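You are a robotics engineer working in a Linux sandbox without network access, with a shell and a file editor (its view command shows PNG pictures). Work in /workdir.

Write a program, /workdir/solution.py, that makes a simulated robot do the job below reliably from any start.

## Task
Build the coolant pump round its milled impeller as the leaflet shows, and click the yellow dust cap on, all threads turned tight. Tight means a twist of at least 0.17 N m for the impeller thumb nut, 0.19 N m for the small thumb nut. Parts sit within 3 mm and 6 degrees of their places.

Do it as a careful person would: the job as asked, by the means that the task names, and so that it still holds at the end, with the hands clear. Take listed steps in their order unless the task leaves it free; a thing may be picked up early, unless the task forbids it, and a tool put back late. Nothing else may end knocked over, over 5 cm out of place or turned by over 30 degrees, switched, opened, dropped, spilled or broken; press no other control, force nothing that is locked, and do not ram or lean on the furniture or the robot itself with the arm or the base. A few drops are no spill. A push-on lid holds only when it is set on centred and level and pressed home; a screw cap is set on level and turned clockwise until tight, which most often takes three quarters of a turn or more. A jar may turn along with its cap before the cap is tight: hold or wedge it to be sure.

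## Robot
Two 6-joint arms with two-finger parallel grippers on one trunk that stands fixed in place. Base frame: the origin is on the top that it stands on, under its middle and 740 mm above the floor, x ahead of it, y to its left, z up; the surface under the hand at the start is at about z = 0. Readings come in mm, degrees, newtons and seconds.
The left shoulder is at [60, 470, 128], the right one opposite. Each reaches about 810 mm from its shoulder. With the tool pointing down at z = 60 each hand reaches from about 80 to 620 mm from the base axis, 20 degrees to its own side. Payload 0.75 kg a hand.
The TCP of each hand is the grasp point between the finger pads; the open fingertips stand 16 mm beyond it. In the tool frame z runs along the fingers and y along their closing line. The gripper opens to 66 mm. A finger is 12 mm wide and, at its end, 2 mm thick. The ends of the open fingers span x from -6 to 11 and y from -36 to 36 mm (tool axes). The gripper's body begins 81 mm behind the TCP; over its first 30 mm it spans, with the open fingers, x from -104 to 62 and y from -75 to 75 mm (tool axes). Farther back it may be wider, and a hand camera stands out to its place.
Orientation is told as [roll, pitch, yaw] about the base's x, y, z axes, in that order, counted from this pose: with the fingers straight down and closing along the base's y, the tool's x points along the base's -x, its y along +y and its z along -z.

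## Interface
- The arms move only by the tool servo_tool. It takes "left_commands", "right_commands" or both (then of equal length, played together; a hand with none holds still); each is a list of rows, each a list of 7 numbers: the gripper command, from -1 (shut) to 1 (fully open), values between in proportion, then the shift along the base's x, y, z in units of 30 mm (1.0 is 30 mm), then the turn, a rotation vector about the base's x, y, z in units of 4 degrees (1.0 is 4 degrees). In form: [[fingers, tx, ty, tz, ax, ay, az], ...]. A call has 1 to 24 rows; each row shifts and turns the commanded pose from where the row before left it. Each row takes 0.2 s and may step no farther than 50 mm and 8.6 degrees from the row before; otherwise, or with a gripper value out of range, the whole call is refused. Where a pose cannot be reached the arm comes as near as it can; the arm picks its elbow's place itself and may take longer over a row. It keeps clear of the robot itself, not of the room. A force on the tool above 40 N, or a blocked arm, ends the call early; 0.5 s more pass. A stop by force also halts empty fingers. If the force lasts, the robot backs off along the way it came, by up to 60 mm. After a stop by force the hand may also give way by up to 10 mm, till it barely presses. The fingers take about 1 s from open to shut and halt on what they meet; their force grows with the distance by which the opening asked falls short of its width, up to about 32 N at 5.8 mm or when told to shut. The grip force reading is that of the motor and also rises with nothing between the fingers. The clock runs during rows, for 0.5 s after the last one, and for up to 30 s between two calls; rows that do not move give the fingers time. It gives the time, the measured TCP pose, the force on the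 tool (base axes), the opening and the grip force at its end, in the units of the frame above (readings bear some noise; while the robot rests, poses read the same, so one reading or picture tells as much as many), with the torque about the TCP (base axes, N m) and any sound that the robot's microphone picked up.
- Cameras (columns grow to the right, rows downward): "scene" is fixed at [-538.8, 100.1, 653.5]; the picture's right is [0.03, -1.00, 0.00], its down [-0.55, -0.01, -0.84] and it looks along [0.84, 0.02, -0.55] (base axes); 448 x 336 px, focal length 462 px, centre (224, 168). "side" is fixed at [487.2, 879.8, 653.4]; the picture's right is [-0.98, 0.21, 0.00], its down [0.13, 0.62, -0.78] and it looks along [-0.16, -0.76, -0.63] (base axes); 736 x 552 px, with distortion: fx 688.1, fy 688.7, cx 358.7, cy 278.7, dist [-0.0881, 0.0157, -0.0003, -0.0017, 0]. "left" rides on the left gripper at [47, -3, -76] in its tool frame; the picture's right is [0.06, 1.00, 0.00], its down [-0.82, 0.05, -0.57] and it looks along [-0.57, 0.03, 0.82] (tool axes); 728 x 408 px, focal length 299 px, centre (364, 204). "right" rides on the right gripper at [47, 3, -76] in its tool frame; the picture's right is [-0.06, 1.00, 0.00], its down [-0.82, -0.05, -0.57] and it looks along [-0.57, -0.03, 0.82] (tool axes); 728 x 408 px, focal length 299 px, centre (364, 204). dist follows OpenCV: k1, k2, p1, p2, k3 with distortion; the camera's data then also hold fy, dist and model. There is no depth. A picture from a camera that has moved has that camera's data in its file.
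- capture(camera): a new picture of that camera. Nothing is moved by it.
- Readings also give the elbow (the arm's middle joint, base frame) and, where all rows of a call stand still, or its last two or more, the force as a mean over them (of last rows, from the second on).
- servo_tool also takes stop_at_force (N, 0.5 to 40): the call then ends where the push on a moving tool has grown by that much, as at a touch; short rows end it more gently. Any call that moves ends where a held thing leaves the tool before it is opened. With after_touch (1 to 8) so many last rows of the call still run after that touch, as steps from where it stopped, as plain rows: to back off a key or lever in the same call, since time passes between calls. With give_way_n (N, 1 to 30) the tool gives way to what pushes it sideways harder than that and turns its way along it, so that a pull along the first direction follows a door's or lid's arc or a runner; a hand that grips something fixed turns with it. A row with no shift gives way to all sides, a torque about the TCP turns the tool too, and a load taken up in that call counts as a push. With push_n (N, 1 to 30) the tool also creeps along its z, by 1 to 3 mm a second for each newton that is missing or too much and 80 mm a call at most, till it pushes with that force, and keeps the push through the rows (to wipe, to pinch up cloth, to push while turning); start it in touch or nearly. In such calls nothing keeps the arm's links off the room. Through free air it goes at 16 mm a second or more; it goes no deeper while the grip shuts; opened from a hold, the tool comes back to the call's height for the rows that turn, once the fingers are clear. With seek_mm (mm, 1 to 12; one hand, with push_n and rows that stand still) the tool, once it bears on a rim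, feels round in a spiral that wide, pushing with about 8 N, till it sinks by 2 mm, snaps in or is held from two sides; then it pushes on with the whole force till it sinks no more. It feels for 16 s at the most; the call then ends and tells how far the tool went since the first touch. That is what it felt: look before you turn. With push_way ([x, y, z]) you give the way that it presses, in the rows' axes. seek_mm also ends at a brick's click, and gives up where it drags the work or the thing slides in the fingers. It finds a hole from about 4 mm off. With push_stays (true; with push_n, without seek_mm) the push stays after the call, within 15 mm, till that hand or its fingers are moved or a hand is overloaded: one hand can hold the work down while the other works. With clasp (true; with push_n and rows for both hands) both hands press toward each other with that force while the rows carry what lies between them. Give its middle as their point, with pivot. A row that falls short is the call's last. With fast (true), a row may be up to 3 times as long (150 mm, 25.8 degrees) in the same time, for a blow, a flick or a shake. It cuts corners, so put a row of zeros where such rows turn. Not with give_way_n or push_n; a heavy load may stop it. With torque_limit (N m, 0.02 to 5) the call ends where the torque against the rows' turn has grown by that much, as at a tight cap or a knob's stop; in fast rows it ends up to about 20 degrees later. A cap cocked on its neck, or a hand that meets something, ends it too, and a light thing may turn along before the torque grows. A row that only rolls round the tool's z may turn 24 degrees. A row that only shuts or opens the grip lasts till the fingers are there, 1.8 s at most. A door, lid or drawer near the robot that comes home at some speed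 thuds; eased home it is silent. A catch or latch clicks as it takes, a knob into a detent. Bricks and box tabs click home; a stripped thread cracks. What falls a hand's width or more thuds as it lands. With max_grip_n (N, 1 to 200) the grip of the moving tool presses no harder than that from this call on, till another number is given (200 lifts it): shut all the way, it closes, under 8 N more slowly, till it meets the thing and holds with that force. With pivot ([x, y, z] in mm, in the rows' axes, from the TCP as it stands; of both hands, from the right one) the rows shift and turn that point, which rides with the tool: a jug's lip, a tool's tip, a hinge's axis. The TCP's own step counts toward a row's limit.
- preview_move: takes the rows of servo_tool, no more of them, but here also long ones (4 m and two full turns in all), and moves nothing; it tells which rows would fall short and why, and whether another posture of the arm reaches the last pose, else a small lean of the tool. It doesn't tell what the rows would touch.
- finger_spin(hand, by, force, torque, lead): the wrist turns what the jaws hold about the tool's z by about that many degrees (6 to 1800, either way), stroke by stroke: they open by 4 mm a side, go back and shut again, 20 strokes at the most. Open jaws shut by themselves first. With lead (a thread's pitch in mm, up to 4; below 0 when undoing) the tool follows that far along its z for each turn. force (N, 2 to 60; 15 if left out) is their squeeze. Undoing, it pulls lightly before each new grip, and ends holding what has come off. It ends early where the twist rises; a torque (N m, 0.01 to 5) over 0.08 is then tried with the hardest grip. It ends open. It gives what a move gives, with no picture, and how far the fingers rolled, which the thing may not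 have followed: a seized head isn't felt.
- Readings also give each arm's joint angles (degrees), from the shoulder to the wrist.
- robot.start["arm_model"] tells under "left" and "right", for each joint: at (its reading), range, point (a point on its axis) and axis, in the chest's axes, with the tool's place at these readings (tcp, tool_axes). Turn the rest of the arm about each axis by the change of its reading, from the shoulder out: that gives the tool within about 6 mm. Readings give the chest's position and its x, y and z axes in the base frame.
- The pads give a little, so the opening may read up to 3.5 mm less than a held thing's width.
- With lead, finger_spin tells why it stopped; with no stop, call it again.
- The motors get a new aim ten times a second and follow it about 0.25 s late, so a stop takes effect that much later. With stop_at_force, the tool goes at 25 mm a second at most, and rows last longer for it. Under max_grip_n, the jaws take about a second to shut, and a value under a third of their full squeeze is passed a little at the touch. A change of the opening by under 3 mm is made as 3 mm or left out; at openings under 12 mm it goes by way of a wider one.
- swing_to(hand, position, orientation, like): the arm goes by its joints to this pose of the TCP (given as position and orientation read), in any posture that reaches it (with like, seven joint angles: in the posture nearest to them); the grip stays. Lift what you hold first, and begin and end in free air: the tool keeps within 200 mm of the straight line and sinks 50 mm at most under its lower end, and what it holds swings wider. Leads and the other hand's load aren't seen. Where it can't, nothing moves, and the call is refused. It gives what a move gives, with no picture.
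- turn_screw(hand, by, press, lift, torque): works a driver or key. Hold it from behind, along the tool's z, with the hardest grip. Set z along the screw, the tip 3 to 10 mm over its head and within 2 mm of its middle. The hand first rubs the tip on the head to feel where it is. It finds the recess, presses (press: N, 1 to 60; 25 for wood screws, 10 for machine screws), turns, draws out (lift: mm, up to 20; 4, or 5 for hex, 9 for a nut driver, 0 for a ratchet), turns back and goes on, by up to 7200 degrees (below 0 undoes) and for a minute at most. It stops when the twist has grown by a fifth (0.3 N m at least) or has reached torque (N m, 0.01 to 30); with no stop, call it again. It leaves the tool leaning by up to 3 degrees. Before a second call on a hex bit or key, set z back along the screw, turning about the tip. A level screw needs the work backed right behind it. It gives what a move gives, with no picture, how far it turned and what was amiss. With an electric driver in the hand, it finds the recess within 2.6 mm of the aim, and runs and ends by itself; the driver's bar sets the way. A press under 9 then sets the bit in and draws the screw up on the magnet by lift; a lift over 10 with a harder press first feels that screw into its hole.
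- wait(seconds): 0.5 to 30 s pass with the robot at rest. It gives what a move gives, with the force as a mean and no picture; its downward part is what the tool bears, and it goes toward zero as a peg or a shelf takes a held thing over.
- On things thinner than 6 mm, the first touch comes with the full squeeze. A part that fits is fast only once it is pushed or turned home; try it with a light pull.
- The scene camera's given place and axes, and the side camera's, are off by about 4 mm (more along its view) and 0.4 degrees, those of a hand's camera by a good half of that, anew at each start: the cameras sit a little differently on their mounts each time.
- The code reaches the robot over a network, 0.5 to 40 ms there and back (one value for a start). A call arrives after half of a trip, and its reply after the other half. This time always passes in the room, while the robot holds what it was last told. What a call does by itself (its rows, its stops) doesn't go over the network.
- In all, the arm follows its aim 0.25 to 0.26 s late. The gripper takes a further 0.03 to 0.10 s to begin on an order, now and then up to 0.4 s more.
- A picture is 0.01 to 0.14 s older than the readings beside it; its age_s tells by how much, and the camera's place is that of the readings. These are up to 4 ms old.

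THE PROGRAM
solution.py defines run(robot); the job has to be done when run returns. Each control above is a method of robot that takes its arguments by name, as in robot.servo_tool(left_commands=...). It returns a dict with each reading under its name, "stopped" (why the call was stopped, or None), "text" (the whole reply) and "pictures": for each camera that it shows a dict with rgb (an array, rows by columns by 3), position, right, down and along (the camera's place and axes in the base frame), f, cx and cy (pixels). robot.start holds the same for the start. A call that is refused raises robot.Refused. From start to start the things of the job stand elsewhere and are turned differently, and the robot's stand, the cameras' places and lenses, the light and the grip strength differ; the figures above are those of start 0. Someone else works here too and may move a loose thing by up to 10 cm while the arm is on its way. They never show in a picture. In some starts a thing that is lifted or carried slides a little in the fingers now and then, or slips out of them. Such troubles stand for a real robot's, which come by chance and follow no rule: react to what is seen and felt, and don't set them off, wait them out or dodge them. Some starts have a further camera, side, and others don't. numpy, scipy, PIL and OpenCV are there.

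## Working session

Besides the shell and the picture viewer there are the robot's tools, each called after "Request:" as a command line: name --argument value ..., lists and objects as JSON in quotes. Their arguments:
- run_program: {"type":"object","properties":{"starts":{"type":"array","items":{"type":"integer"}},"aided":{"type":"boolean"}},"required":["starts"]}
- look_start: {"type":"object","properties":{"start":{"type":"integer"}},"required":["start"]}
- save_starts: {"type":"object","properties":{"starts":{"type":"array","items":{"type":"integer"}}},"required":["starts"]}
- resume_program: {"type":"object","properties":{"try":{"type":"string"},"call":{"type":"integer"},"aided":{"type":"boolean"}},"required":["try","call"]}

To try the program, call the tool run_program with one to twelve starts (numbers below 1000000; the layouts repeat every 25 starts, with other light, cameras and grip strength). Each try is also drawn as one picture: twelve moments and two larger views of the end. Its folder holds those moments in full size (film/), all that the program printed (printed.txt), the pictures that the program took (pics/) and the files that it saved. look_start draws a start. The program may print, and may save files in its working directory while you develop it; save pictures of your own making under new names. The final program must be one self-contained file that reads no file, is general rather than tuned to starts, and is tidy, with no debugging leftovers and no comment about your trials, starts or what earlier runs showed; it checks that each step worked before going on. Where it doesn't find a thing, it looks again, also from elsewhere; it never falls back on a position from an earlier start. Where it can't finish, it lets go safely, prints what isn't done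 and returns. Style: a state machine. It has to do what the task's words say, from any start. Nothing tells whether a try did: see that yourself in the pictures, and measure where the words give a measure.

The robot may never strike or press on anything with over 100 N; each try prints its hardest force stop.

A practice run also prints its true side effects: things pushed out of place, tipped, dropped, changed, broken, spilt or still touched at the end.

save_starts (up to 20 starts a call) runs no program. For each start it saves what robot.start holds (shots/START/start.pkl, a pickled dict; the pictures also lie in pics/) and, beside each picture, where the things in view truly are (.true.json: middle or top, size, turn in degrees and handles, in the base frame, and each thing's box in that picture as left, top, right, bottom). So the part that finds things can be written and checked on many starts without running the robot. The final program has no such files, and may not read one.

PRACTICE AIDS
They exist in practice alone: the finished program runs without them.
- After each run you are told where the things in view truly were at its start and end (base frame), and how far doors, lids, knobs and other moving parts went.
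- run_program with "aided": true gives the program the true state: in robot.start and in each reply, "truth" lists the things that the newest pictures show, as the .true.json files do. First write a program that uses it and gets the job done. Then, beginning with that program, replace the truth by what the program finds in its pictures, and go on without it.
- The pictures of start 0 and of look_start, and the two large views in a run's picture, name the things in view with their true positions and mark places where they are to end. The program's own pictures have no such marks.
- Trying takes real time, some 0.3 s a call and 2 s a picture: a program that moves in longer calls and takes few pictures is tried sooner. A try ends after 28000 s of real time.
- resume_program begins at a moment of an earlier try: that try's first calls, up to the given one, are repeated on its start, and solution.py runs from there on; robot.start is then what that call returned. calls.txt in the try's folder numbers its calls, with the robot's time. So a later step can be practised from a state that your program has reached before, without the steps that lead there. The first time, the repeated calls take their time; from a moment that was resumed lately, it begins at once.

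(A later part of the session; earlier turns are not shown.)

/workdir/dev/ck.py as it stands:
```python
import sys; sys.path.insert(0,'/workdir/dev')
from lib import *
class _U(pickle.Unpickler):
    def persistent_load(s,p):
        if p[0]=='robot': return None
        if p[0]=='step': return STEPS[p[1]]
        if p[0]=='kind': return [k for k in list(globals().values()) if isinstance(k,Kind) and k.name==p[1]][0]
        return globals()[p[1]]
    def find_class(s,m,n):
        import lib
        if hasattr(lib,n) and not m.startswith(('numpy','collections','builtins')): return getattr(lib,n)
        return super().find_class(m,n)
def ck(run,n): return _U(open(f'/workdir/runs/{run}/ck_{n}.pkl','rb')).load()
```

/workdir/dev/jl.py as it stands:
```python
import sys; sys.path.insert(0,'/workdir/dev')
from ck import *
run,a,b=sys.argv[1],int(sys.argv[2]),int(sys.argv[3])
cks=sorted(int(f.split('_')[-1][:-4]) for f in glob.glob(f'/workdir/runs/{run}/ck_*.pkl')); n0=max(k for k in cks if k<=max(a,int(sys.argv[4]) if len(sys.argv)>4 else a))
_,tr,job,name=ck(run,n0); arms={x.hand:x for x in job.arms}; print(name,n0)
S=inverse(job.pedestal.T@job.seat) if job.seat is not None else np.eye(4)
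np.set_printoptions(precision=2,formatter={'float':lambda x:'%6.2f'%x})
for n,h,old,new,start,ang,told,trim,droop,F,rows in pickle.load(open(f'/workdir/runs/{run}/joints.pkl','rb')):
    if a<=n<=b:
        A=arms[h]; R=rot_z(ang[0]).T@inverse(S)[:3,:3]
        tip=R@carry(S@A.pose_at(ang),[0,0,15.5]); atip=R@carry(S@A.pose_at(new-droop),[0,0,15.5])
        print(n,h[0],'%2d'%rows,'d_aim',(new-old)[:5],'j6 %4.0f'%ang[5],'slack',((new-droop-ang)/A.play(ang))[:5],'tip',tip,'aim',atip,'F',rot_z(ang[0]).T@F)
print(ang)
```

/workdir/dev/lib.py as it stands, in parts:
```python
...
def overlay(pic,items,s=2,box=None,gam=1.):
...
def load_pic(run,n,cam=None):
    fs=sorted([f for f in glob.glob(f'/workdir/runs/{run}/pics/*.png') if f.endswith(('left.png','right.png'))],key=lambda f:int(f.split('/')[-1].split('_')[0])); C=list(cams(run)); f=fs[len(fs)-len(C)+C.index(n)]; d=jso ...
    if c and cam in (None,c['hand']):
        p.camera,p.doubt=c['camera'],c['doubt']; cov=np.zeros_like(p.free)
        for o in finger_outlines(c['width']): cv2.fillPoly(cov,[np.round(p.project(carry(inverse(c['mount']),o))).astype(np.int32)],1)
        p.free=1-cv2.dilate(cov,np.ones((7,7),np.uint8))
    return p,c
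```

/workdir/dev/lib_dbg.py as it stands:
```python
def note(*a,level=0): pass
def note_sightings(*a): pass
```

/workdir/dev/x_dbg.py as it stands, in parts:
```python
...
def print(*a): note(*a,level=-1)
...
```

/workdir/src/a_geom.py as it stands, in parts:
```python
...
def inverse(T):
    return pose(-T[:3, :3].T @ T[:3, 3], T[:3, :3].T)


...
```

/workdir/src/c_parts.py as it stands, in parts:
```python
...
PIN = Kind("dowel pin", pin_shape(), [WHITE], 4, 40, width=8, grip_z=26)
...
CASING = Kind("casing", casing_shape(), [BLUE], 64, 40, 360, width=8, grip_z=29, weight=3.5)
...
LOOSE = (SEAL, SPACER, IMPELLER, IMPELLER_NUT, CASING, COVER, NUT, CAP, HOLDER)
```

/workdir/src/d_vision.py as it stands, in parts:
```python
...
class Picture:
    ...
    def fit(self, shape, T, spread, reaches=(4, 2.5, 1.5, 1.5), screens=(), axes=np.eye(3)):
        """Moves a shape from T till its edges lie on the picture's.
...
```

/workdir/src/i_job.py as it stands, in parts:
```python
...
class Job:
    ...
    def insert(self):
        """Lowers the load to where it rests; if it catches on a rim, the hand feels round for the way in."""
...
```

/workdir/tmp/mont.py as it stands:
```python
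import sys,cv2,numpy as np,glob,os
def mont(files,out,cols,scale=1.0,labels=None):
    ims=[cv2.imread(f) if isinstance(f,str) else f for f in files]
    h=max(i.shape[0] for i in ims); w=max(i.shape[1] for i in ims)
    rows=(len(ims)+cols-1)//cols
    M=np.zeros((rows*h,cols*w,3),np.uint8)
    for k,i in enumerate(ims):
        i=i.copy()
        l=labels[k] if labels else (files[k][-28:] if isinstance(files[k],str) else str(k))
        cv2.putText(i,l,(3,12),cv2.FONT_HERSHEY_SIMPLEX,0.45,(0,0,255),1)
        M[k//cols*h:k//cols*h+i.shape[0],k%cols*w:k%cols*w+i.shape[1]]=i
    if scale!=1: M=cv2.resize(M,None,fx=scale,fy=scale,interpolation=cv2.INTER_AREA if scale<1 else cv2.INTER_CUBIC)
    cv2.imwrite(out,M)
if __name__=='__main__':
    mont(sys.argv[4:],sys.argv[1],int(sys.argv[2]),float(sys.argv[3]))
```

```bash
cd /workdir; dev/lg 019_start110 2 | awk -F'[][]' '($2>=306 && $2<=345)' | grep -v "^left\|^right" | cut -c1-170; python3 dev/jl.py 019_start110 310 324 | cut -c1-220;  dev/lg 019_start116 2 | awk -F'[][]' '($2>=110 && $2<=156)'  | grep -v "^left\|^right"| cut -c1-170
```

```text
[308]   sees casing-casing 541,56 0.86/1.3
[308]  plan left lean -16 direct True cost 25 [-39.   52.   43.6   5.4  70.6 -16.2] [541.2  56.1  -0.1]
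[309] == pick casing t=0
[313]   spot share 0.90 [-0.4  0.6  0.  -0.  -0.2  0. ]
[317]   at grasp [ 0.2  1.8  0.4  0.4 -0.2  0.3]
[319]   load share 0.29 [-0.3  0.1 -0.2 -0.   0.3  0.1] w 7.70
[321]   load first 0.20 other 0.34 [-0.3  0.5  1.1 -0.2 -1.1 -0.1]
[321]   load share 0.20 [0.1 0.1 0.1 0.1 0.  0.1] w 7.70
[321] == align casing t=0
[321]   overview [ 6.9  3.4 30.2 21.8 31.3 34.4 20.7 28.8]
[322]   stopped: stopped in row 4 (left hand): the force on the tool passed its limit at 40 N (the readings are from after the stop); the commanded pose is now the measur
[326]   load first 0.21 other 0.32 [-1.8 -1.2 -3.2  0.1  0.9 -8.2]
[326]   load share 0.21 [ 0.2  0.2  0.1 -0.  -0.3  0.1] w 7.70
[326]   pedestal True share 0.87 n 39 [ 0.4  1.  -0.1  0.3 -0.1  0.1]
[330]   off 14 [0.5 0.3 0.8] [ 0.2 -0.4 -0.1]
[332]   pedestal True share 0.84 n 20 [-0.5  0.3  0.3  0.1 -0.  -0. ]
[332]   off 9 [-0.6 -0.7 -0.6] [ 0.4 -0.3  0.1]
[334]   load first 0.20 other 0.33 [-0.2  0.4  0.5 -0.2 -0.8 -0.2]
[334]   load share 0.20 [ 0.1  0.1  0.2  0.1 -0.4  0. ] w 7.70
[334]   pedestal True share 0.84 n 23 [0.2 0.4 0.2 0.2 0.  0.1]
[334]   off 5 [ 0.1 -1.  -0. ] [ 0.  -0.1  0. ]
[336]   pedestal True share 0.81 n 24 [-0.3  0.4 -0.3  0.2  0.   0.1]
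[336]   off 2 [ 0.3 -0.3  0.3] [-0.1 -0.  -0. ]
[336] == insert casing t=0
[337]   lower 3 [ 0.9  0.2 60.8] [5.2, -6.7, 5.7]
[338]   lower 3 [ 1.4  0.6 59.8] [4.1, -4.1, 7.0]
[339]   lower 3 [ 2.2  0.5 57.9] [6.1, -5.6, 8.1]
[340]   lower 3 [ 3.1  0.7 56.1] [7.5, -8.7, 10.8]
[341]   stopped: stopped in row 1 (left hand): it sank and bears again, or is held from two sides; the commanded pose is now the measured one
[341]   sought [ 0.3 -2.4 -0.8] [-0.2, 0.0, 0.6] time: 387.0
[342]   lower 3.00 [ 2.2 -1.1 -0.8] [3.6, -4.3, 6.0]
[343]   lower 3.00 [ 2.2 -1.  -0.9] [4.5, -4.8, 11.6]
[343] == release casing t=388
pick 309
310 l  6 d_aim [  1.60  16.07 -15.54  -0.77   1.13] j6  -17 slack [  1.57   1.14  -2.01  -2.17   1.39] tip [361.94 416.44  73.25] aim [362.94 417.63  63.65] F [-25.85  -0.73  -3.60]
311 l  2 d_aim [  0.24   1.55  -0.51  -0.13  -1.29] j6  -16 slack [  1.16   0.81  -0.54  -2.72  -2.24] tip [367.88 417.39  59.99] aim [369.73 417.76  51.04] F [-24.32  -1.54  -2.20]
312 l  4 d_aim [  0.03   1.23  -0.42   0.02  -0.81] j6  -16 slack [  1.26   0.85  -0.65  -2.54  -2.17] tip [370.92 417.32  50.20] aim [372.67 417.90  40.97] F [-21.12  -0.08  -1.20]
314 l  3 d_aim [  0.15   0.75  -0.12  -0.02  -0.64] j6  -16 slack [  1.39   0.66   0.27  -2.79  -3.04] tip [374.25 417.85  43.40] aim [375.23 418.49  34.06] F [-24.04  -0.86  -1.10]
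315 l  3 d_aim [  0.07   0.65   0.14   0.00  -0.80] j6  -16 slack [  0.65   0.68   0.85  -0.40  -1.96] tip [378.94 417.50  38.49] aim [377.60 418.13  26.79] F [  2.47  -0.83   3.60]
316 l  3 d_aim [  0.03  -0.20   1.55   0.03  -1.35] j6  -16 slack [  0.41   0.60   0.57   0.99  -0.84] tip [378.55 417.15  30.59] aim [376.78 418.04  20.74] F [  8.93  -0.24   3.20]
317 l  1 d_aim [  0.17   0.12  -0.17  -0.05   0.03] j6  -16 slack [  0.17   0.69  -0.17   0.72   0.10] tip [379.89 417.92  29.49] aim [378.57 418.42  20.40] F [  0.66  -1.14   3.20]
318 l  1 d_aim [  0.00   0.00   0.00   0.00   0.00] j6  -16 slack [  0.33   0.68  -0.14   1.37   0.18] tip [379.85 417.59  29.39] aim [378.44 418.55  20.40] F [-12.27  -1.00   1.30]
320 l  8 d_aim [  0.00  -1.51  -9.42  -0.59   9.27] j6  -15 slack [  0.63   0.99  -1.37  -0.94   0.89] tip [379.75 417.11  83.75] aim [380.11 417.57  73.97] F [-26.42  -0.95  -9.70]
323 l  4 d_aim [  0.00  -0.52  -9.09  -0.29   6.92] j6   -8 slack [ -0.15   0.87   6.96  -4.76  -3.33] tip [370.13 410.03 132.72] aim [363.54 407.86 100.47] F [-25.24   1.33 -10.80]
[-44.47 -27.79 112.05   0.16  96.94   2.95]
[112]   pin share 0.69 n 22 scale 1.54
[112]   pin share 0.74 n 22 scale 1.54
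[112]   sees inlet-cover 257,-103 0.78/1.0, dowel-holder 231,-274 0.72/1.5, dowel-pin 245,-295 0.69/1.5, dowel-pin 219,-252 0.74/1.5
[112]  plan right lean -30 direct True cost 22 [ 49.8 -20.5 154.8  18.1  16.9 -26.7] [ 218.5 -252.5    3.4]
[113] == pick dowel pin t=0
[117]   spot share 0.73 [ 0.9  0.  -0.   0.2  0.1  0. ]
[121]   at grasp [-0.1  0.2  0.3 -0.   0.9  0.1]
[123]   load share 0.38 [ 0.1 -0.1  0.2  0.1 -0.   0. ] w 6.70
[125]   load first 0.66 other 0.70 [ 0.2 -0.3  0.6 -1.7 -0.9  0.1]
[125]   load share 0.66 [ 0.  -0.1  0.2 -0.4 -0.1  0. ] w 6.70
[125] == align dowel pin t=0
[125]   overview [  7.3  54.4  26.4 101.2  81.4 123.  122.5]
[127]   load share 0.81 [ 0.  -0.1  0.1 -0.4 -0.2  0. ] w 6.70
[127]   pedestal True share 0.79 n 47 [ 0.4  0.2 -0.4  0.2  0.   0. ]
[131]   off 14 [-1.3  0.2 -4.6] [-0.8  0.2  0. ]
[133]   pedestal True share 0.76 n 65 [ 0.2 -0.5  0.1  0.2  0.   0. ]
[133]   off 9 [ 1.9 -0.4  5.5] [-0.2  0.1  0.1]
[135]   load first 0.59 other 0.69 [ 1.9 -3.9 -1.4 -2.5 -1.2  0.2]
[135]   load share 0.69 [ 1.8 -4.  -1.3 -2.8 -1.3  0.2] w 6.70
[135]   pedestal True share 0.70 n 62 [-0.1 -0.2  0.1  0.1  0.  -0. ]
[135]   off 5 [ 4.1 -1.3 -3.6] [ 2.  -1.5  0.3]
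[137]   pedestal True share 0.67 n 60 [ 0.1 -0.3  0.1  0.  -0.  -0.1]
[137]   off 2 [-0.4 -0.3 -4.1] [ 1.8 -1.4  0.2]
[137] == insert dowel pin t=0
[138]   lower 3 [-0.1 -0.1 12. ] [9.7, 22.0, 2.3]
[139]   lower 3 [ 0.4  0.1 12. ] [10.0, 22.8, 2.5]
[140]   lower 3 [ 1.   0.2 12.1] [8.8, 20.5, 5.0]
[141]   lower 3 [ 1.4  0.3 12. ] [8.8, 20.6, 5.4]
[142]   lower 3 [ 1.9  0.4 12.1] [9.2, 19.8, 6.5]
[143]   lower 3 [ 2.5  0.3 12. ] [8.3, 17.9, 6.5]
[144]   lower 3 [ 3.4  0.3 12. ] [8.1, 16.9, 8.0]
[145]   lower 3 [ 3.7  0.2 12.1] [6.3, 15.4, 8.5]
[146]   stopped: stopped in row 1 (right hand): it sank and bears again, or is held from two sides; the commanded pose is now the measured one
[146]   sought [ 2.3  4.1 -2.5] [-2.9, -8.3, -3.2] time: 160.3
[147]   lower 3.00 [ 4.7 -0.4 -2.4] [-1.5, -3.7, -0.3]
[148]   lower 3.00 [ 4.7 -0.4 -2.5] [1.8, 4.0, 5.3]
[149]   lower 3.00 [ 5.9 -0.6 -2.5] [2.0, 4.3, 5.4]
[150]   lower 3.00 [ 7.3 -0.7 -2.8] [6.0, 11.1, 9.8]
[150] == release dowel pin t=164
[154] == check dowel pin t=170
[155]   pedestal hidden
```

```bash
cd /workdir; cat > tmp/c4.py <<'EOF'
import sys; sys.path.insert(0,'/workdir/dev')
from lib import *
ims=[]
for run,n in (('019_start110',321),('019_start110',334),('019_start116',127),('019_start116',135),('019_start116',137),('019_start116',125)):
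    p,c=load_pic(run,n); k=[k for k in LOOSE+(PIN,) if k.name==c['load']][0]; T=inverse(c['mount'])@c['held']
    f=p.fit(k.shape,T,(.5,.4,.5,.6,1,.6),(2,1.5,1.5)); print(f.share,f.count)
    ims.append(overlay(p,[(k.shape,T)],1) if k is CASING else cv2.resize(overlay(p,[(k.shape,T)],3,(243,40,485,176)),(728,408)))
cv2.imwrite('tmp/o.png',np.vstack([np.hstack(ims[i:i+2]) for i in (0,2,4)]))
EOF
python3 tmp/c4.py
```

```text
0.19595259369681362 88.1
0.2044626555001553 86.7
0.8052577534292806 24.6
0.5805173968885351 24.6
0.41302477810759736 24.6
0.6434639789358397 24.6
```

View /workdir/tmp/o.png

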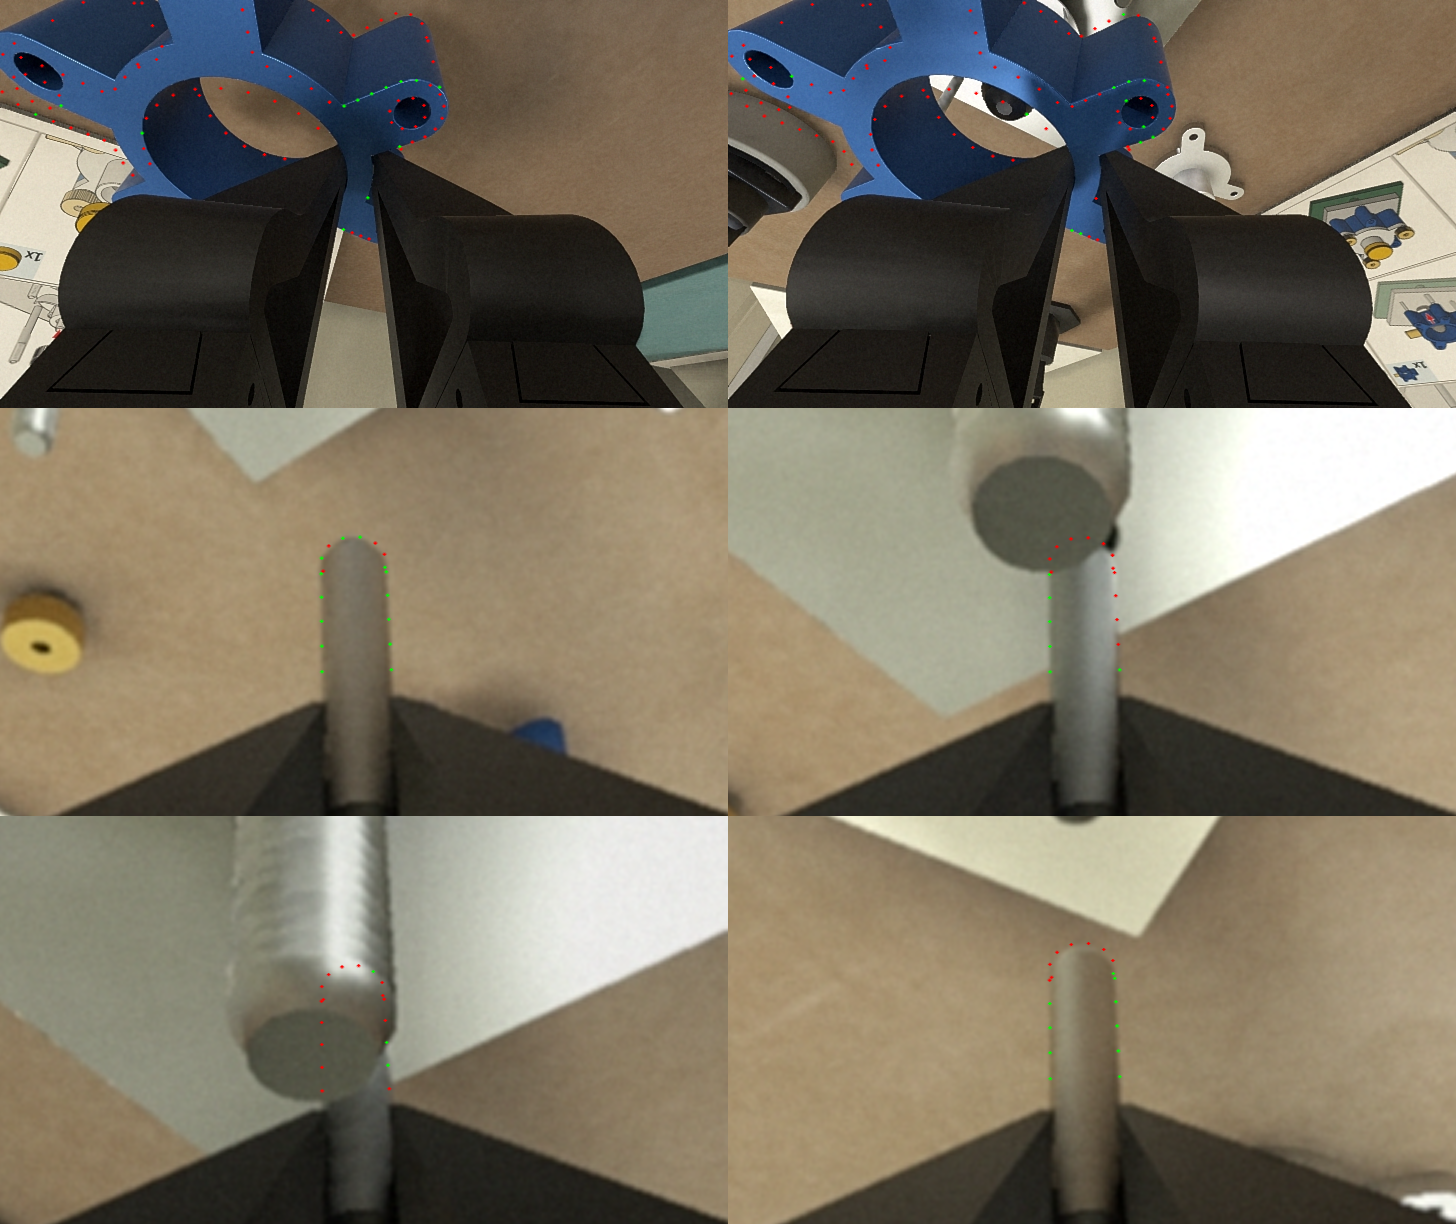

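```bash
cd /workdir; ls; wc -l src/*; cat dev/build.sh; cat dev/x_dbg.py; ls runs
```

```text
bak
dev
pics
runs
shots
solution.py
src
start0
tmp
   90 src/a_geom.py
  110 src/b_shape.py
  201 src/c_parts.py
  183 src/d_vision.py
  363 src/e_arm.py
  145 src/f_sight.py
  109 src/g_room.py
  197 src/h_plan.py
  520 src/i_job.py
 1918 total
#!/bin/bash
# build.sh final | build.sh [FROM-checkpoint] [stop-state stop-step]
cd /workdir
if [ "$1" = final ]; then cat src/*.py | grep -v '#dbg' > solution.py
else cat src/*.py dev/x_dbg.py > solution.py; echo "FROM='$1'; STOP_AT=('$2',${3:-0})" >> solution.py; fi
python3 -c "import ast;ast.parse(open('solution.py').read())"


# ---- development harness
import pickle,time,sys
np.set_printoptions(suppress=True,precision=1,linewidth=220)
KINDS={'shaft seal':SEAL,'bronze spacer':SPACER,'milled impeller':IMPELLER,'dowel pin':PIN,'pump casing':CASING,'inlet cover':COVER,'impeller thumb nut':IMPELLER_NUT,'dust cap':CAP,'small thumb nut':NUT,'dowel holder':HOLDER}
class Spy:
    def __init__(s,robot): s.r=robot; s.start=robot.start; s.Refused=robot.Refused; s.truth=robot.start.get('truth'); s.n=0; s.last=robot.start; s.cams=[]
    def __getattr__(s,name):
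        f=getattr(s.r,name)
        def g(**k):
            try: r=f(**k)
            except s.Refused as e: s.n+=1; note('REFUSED',name,str(e)[:300]); raise
            s.n+=1; s.last=r
            if r.get('truth'): s.truth=r['truth']
            if sounds(r): note('SOUND',sounds(r))
            return r
        return g
def sounds(r): return [l[:120] for l in r.get('text','').split('\n') if 'sound' in l.lower() or 'heard' in l.lower()]
JOINTS=[]; SPY=None; LOG=None; CAMS=[]; _print=print
def note(*a,level=0):
    s=f'[{SPY.n}] '+' '.join(f'{x:.2f}' if isinstance(x,float) else str(x) for x in a)
    LOG.write(f'{level} {s}\n'); LOG.flush()
    if level<0: _print(s)
def print(*a): note(*a,level=-1)
def note_sightings(pic,seen):
    note('  sees',', '.join(f'{t.kind.name.split()[0]}-{t.kind.name.split()[-1]} {t.T[0,3]:.0f},{t.T[1,3]:.0f} {t.likeness:.2f}/{t.scale:.1f}' for t in seen),level=1)
def note_truth(job):
    tr=SPY.truth
    if not tr: return
    p=[t for t in tr if t['name']=='pump pedestal']
    if not p: return
    P=pose([*p[0]['centre'][:2],0],rot_z(p[0]['yaw'])); c=carry(P@job.seat,[0,0,8])
    ts=[t for t in tr if KINDS.get(t['name']) is job.step.kind]
    if ts:
        t=min(ts,key=lambda t:norm(t['centre']-c)); note('   truth',t['name'],carry(inverse(P),t['centre']),t['foot_top_z'],'tilt',t['tilt'],'ped',p[0]['centre'][:2],p[0]['yaw'])
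class _P(pickle.Pickler):
    def persistent_id(s,o):
        if isinstance(o,Spy): return ('robot',)
        if isinstance(o,Kind) and o.name!='pedestal': return ('kind',o.name)
        if isinstance(o,Step): return ('step',STEPS.index(o))
        if isinstance(o,type) and globals().get(o.__name__) is o and o.__module__==__name__: return ('class',o.__name__)
class _U(pickle.Unpickler):
    def persistent_load(s,p):
        if p[0]=='robot': return SPY
        if p[0]=='step': return STEPS[p[1]]
        if p[0]=='kind': return [k for k in globals().values() if isinstance(k,Kind) and k.name==p[1]][0]
        return globals()[p[1]]
def note_state(job,state):
    name=state.__name__
    note('==',name,job.step.kind.name if job.steps else '',f"t={SPY.last.get('time',0):.0f}",level=0)
    if name in ('next_step','recover','align','screw','press','find_pedestal','check','insert','pick','set_down'):
        for v in [a.view for a in job.arms]: v._edge_maps=v._colours=None; v.rgb=v.tone=None
        for a in job.arms: a.reply={k:v for k,v in a.reply.items() if k!='pictures'}
        with open(f'ck_{SPY.n}.pkl','wb') as f: _P(f).dump((SPY.n,SPY.truth,job,name))
    if name==STOP_AT[0] and len(STEPS)-len(job.steps)>=STOP_AT[1]: raise SystemExit
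_look=Arm.look
def _logged(arm):
    p=_look(arm); CAMS.append(dict(n=SPY.n,hand=arm.hand,camera=p.camera,mount=arm.mount,width=arm.width,ped=arm.calibration.pedestal(),held=arm.held if arm.load else None,load=arm.load and arm.load.kind.name,truth=SPY.truth,doubt=p.doubt)); return p
Arm.look=_logged
def run(robot):
    global SPY,LOG
    SPY=Spy(robot); LOG=open('log.txt','w'); t0=time.process_time()
    try:
        if FROM: SPY.n,SPY.truth,job,name=_U(open(FROM,'rb')).load(); job.__dict__={**dict(turned=0.,fast=False),**job.__dict__}; (experiment(job) if 'experiment' in globals() else job.run(getattr(job,name)))
        else: Job(SPY).run()
    except SystemExit: pass
    except Exception:
        import traceback; note(traceback.format_exc()[-900:],level=-1)
    finally: pickle.dump(CAMS,open('cams.pkl','wb')); pickle.dump(JOINTS,open('joints.pkl','wb')); _print('calls',SPY.n,'cpu',round(time.process_time()-t0))
003_start0
004_start0
005_start0
006_start0
006_start14
006_start4
007_start0
007_start14
007_start4
008_start14
009_start14
010_start14
011_start14
012_start14
013_start14
014_start14
014_start4
015_start6
016_start6
017_start6
018_start0
018_start16
018_start2
018_start23
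019_start103
019_start104
019_start109
019_start110
019_start116
019_start123
```

```bash
cd /workdir; cat src/a_geom.py src/c_parts.py
```

```text
"""Builds the coolant pump with two soft arms, guided by the hand cameras.

Lengths are in mm, angles in degrees, poses are 4 x 4 matrices.
"""
import contextlib
import copy
import itertools
from collections import Counter

import cv2
import numpy as np
from scipy.linalg import block_diag
from scipy.spatial.transform import Rotation

# ------------------------------------------------------------------ geometry

DOWN = np.diag([-1.0, 1.0, -1.0])      # tool axes at roll = pitch = yaw = 0
UP = np.array([0.0, 0.0, 1.0])
norm = np.linalg.norm


def rot(vector):
    return cv2.Rodrigues(np.radians(np.asarray(vector, float)))[0]


def rot_z(angle):
    return rot([0, 0, angle])


def rotvec(matrix):
    return Rotation.from_matrix(matrix).as_rotvec(degrees=True)


def pose(position=(0, 0, 0), axes=None):
    result = np.eye(4)
    result[:3, 3] = position
    if axes is not None:
        result[:3, :3] = axes
    return result


def inverse(T):
    return pose(-T[:3, :3].T @ T[:3, 3], T[:3, :3].T)


def carry(T, points):
    return np.asarray(points, float) @ T[:3, :3].T + T[:3, 3]


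def nudge(T, step):
    """T moved by a shift and a turn that are given in its own axes."""
    return T @ pose(step[:3], rot(step[3:6]))


def step_between(A, B):
    D = inverse(A) @ B
    return np.r_[D[:3, 3], rotvec(D[:3, :3])]


def shifted(T, shift):
    return pose(T[:3, 3] + np.asarray(shift, float), T[:3, :3])


def polar(radius, angle, z=0.0):
    a = np.radians(angle)
    return np.array([radius * np.cos(a), radius * np.sin(a), z])


def bearing(vector):
    return float(np.degrees(np.arctan2(vector[1], vector[0])))


def wrap(angle, period=360.0):
    return (angle + period / 2) % period - period / 2


def tilt_of(T):
    return float(np.degrees(np.arccos(np.clip(T[2, 2], -1, 1))))


def righting(axis):
    """The least turn that makes an axis point straight up."""
    normal = np.cross(axis, UP)
    return rot(normal / max(norm(normal), 1e-9) * np.degrees(np.arctan2(norm(normal), axis[2])))


def level(T):
    return pose(T[:3, 3], righting(T[:3, 2]) @ T[:3, :3])


# --------------------------------------------------------------------- parts

MOUNTS = {"left": pose([47, -3, -76], rot([-28.08, -26.44, 83.63])),      # the hand cameras in the tool frame
          "right": pose([47, 3, -76], rot([-26.86, -28.51, 90.21]))}
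TIP = np.array([3.7, 0.0, 15.5])        # the middle between the fingertips in the tool frame


def finger_points(points, width, side):
    return (np.array(points, float) + [0, width / 2, 0]) * [1, side, 1]


def fingers_shape(width):
    shape = Shape()
    for side in (-1, 1):
        shape.line(*finger_points([(8.5, 2.2, 16), (17.86, 21.7, -30)], width, side), 14)
        shape.line(*finger_points([(8.5, -0.04, 15.6), (-1, -0.14, 15.45)], width, side), 8)
        shape.line(*finger_points([(-1.2, -0.09, 15), (-21.38, 5.57, -40)], width, side), 14)
    return shape


def finger_outlines(width):
    blade = [(8.5, 2.2, 16), (8.6, 0, 15.6), (-1.2, -0.1, 15.4), (-32.4, 8.7, -70), (-32.4, 90, -70), (21.9, 30.2, -50)]
    knee = [(25.5, 14, -40), (25.5, 90, -40), (-32.4, 200, -70), (-32.4, 14, -70)]
    return [finger_points(points, width, side) for points in (blade, knee) for side in (-1, 1)]


def hand_balls(width):
    """Balls (x, y, z, radius) that fill the hand."""
    balls = [(x, y, -95, 20) for x in (-14, 14) for y in (-57, -28, 0, 28, 57)]
    balls += [(-78, 0, -110, 31), (-45, 0, -115, 22), (48, 0, -86, 17), (0, 0, -135, 35), (0, 0, -175, 35)]
    for z in (14.5, 11, 6, 0, -8, -17, -27, -38, -50, -64):
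        back, front, inner, outer = (np.interp(-z, (-15.5, 30, 48), run) for run in
                                     ((-1.2, -17.7, -25), (8.6, 17.9, 25), (0, 4.7, 6.5), (2.2, 21.7, 27)))
        radius = (outer - inner) / 2
        balls += [(x, side * (width / 2 + inner + radius), z, radius) for side in (-1, 1)
                  for x in np.linspace(back + 0.7 * radius, front - 0.7 * radius, 3)]
    return np.array(balls, float)


AXIS = (0, 0)
STUDS, STUD_CIRCLE, STUD_TOP = (90, 210, 330), 53.0, 101.0
HOLES, HOLE_CIRCLE = (150, 270), 52.0
PLATE, SHAFT_TOP = 39.0, 98.7
POCKETS, POCKET_FLOOR = (-25.0, 25.0), 4.0      # where the pins stand in their holder


def rectangle(x, y, z):
    return [(x, y, z), (-x, y, z), (-x, -y, z), (x, -y, z)]


def pedestal_shape():
    shape = Shape()
    shape.outline(rectangle(62, 64, PLATE), 14)
    shape.outline(rectangle(62, 64, 25), 6, 0.3)
    shape.outline(rectangle(79.5, 66.8, 6), 6, 0.3)
    shape.box(AXIS, 0, 62, 64, 25, PLATE)
    shape.box(AXIS, 0, 79.5, 66.8, 0, 6)
    for angle in HOLES:
        shape.circle(polar(HOLE_CIRCLE, angle), 4.2, PLATE, 10)
    for angle in STUDS:
        shape.wall(polar(STUD_CIRCLE, angle), 2.76, PLATE, STUD_TOP - 1, 8)
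        shape.circle(polar(STUD_CIRCLE, angle), 2.0, STUD_TOP - 0.2, 6, 0.7)
    shape.wall(AXIS, 5.9, PLATE, 57, 3)
    shape.circle(AXIS, 5.9, PLATE, 10, 0.5)
    shape.circle(AXIS, 5.9, 57, 10, 0.5)
    shape.wall(AXIS, 5.55, 57, 78, 3, 0.3)
    shape.wall(AXIS, 3.93, 78, SHAFT_TOP - 1, 3)
    shape.circle(AXIS, 3.0, SHAFT_TOP, 8)
    return shape


def ring_shape(radius, bore, foot, top, chamfer, rim=None):
    shape = Shape()
    shape.circle(AXIS, rim or radius, top - chamfer, 28)
    shape.circle(AXIS, bore, top, 16)
    shape.circle(AXIS, bore, foot, 16)
    shape.circle(AXIS, radius, foot + chamfer, 28, 0.5)
    shape.wall(AXIS, radius, foot + chamfer, top - chamfer, 2, bore=bore)
    return shape


def pin_shape():
    shape = Shape()
    shape.wall(AXIS, 3.95, 1, 39, 10)
    shape.circle(AXIS, 2.85, 40, 10)
    shape.circle(AXIS, 3.95, 1, 12, 0.7)
    return shape


def holder_shape():
    shape = Shape()
    shape.outline(rectangle(45, 18, 20), 10)
    shape.outline(rectangle(45, 18, 0), 6, 0.4)
    shape.box(AXIS, 0, 45, 18, 0, 20)
    for x in POCKETS:
        shape.circle((x, 0), 4.8, 20, 10, 0.3)
    return shape


def impeller_shape():
    shape = Shape()
    shape.circle(AXIS, 28, 2, 36, 0.7)
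    shape.circle(AXIS, 10.5, 31, 24)
    shape.outline([polar(5.95, angle, 31) for angle in range(0, 360, 60)], 4)
    shape.wall(AXIS, 28, 0, 2, 0)
    shape.wall(AXIS, 22, 2, 11, 0)
    shape.wall(AXIS, 10.5, 22, 31, 2, 0.5, bore=5)
    shape.wall(AXIS, 10.5, 11, 22, 0)
    return shape


def impeller_nut_shape():
    shape = Shape()
    shape.circle(AXIS, 10.9, 0, 24)
    for radius, foot, top, count in ((10.9, 0, 11.6, 3), (8, 11.6, 17.2, 0), (3, 17.2, 20.4, 0)):
        shape.wall(AXIS, radius, foot, top, count)
        shape.circle(AXIS, radius, top, int(2 * radius) + 4, 0.6)
    return shape


def eared_shape(ears, bore, top):
    """A disc with rounded ears, each given by its angle, reach, half width and hole."""
    shape, radius = Shape(), 38.0
    for (angle, reach, half, hole), (later, _, later_half, _) in zip(ears, ears[1:] + ears[:1]):
        arc = (angle + np.degrees(np.arcsin(half / radius)),
               angle + (later - angle) % 360 - np.degrees(np.arcsin(later_half / radius)))
        for z, count, weight in ((top, 8, 1.0), (0, 6, 0.4)):
            shape.circle(polar(reach, angle), half, z, count, weight, (angle - 90, angle + 90))
            shape.circle(AXIS, radius, z, 2 + int((arc[1] - arc[0]) / 12), weight, arc)
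            for side in (polar(half, angle + 90), polar(half, angle - 90)):
                shape.line(polar(37, angle, z) + side, polar(reach, angle, z) + side, count // 2, weight)
        shape.circle(polar(reach, angle), hole, top, 8)
        shape.wall(polar(reach, angle), half, 0, top, int(top // 12), 0.5, bore=hole)
        shape.box(polar((reach - hole + 35) / 2, angle), angle, (reach - hole - 35) / 2, half, 0, top)
    shape.wall(AXIS, radius, 0, top, int(top // 12), 0.5, bore=bore)
    return shape


def casing_shape():
    ears = [(angle, STUD_CIRCLE, 9.5, 3.5) for angle in STUDS] + [(angle, HOLE_CIRCLE, 9.0, 4.55) for angle in HOLES]
    shape = eared_shape(sorted(ears), 30, 40)
    shape.circle(AXIS, 30, 40, 30)
    shape.circle(AXIS, 30, 0, 20, 0.4)
    shape.box(polar(60, 30), 30, 22, 7, 13, 27)
    return shape


def cover_shape():
    shape = eared_shape([(angle, STUD_CIRCLE, 9.5, 3.5) for angle in STUDS], 12.75, 8)
    shape.wall(AXIS, 17.5, 8, 37.5, 4, 0.5, bore=12.75)
    shape.circle(AXIS, 17.5, 8, 16, 0.3)
    shape.circle(AXIS, 16.9, 38, 20, 0.5)
    shape.circle(AXIS, 12.75, 38, 20)
    return shape


def cap_shape():
    shape = Shape()
    shape.circle(AXIS, 20.4, 12, 36)
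    shape.circle(AXIS, 20.4, 0, 36, 0.6)
    shape.wall(AXIS, 20.4, 0, 12, 2)
    return shape


def leaflet_shape():
    """The leaflet's board; it stands on its lower edge and faces -y."""
    shape = Shape()
    shape.outline([(210, 0, 0), (-210, 0, 0), (-210, 0, 306), (210, 0, 306)], 16)
    return shape


TABLE, WHITE, BLACK, YELLOW, GREEN, BLUE = range(6)


class Kind:
    """A kind of part: its looks, its size and where the fingertips take it."""

    def __init__(self, name, shape, colours, radius, height, period=0, width=0, grip_z=0, squeeze=200, weight=0.2):
        self.name, self.shape, self.colours, self.radius, self.height = name, shape, colours, radius, height
        self.period = period        # the turn after which it looks the same; 0 for a round part
        self.width, self.grip_z, self.squeeze, self.weight = width, grip_z, squeeze, weight

    def balls(self):
        size = min(self.radius, self.height / 2)
        return np.array([(*polar(self.radius - size, angle, z), size) for angle in range(0, 360, 60)
                         for z in {size, self.height - size}])


SEAL = Kind("shaft seal", ring_shape(13.9, 6.3, 0, 9, 0.55), [BLACK], 14, 9, width=28, grip_z=2.5, squeeze=12)
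SPACER = Kind("bronze spacer", ring_shape(10.35, 6.2, 0, 9, 0.65), [YELLOW, WHITE], 10.5, 9, width=21, grip_z=2.5)
PIN = Kind("dowel pin", pin_shape(), [WHITE], 4, 40, width=8, grip_z=26)
IMPELLER = Kind("impeller", impeller_shape(), [WHITE], 28, 31, 60, width=19.5, grip_z=23, weight=0.5)
IMPELLER_NUT = Kind("impeller thumb nut", impeller_nut_shape(), [BLACK], 11, 21, width=22, grip_z=3.5)
CASING = Kind("casing", casing_shape(), [BLUE], 64, 40, 360, width=8, grip_z=29, weight=3.5)
COVER = Kind("inlet cover", cover_shape(), [WHITE], 62.5, 38, 120, width=35, grip_z=22, weight=2.5)
NUT = Kind("small thumb nut", ring_shape(12.2, 3.2, 5.0, 16, 0.4, 11.9), [YELLOW, WHITE], 12.5, 16, width=25, grip_z=7.5)
CAP = Kind("dust cap", cap_shape(), [YELLOW], 20.5, 13, width=41, grip_z=4, squeeze=12)
HOLDER = Kind("dowel holder", holder_shape(), [WHITE], 48, 20, 180)
LOOSE = (SEAL, SPACER, IMPELLER, IMPELLER_NUT, CASING, COVER, NUT, CAP, HOLDER)
```

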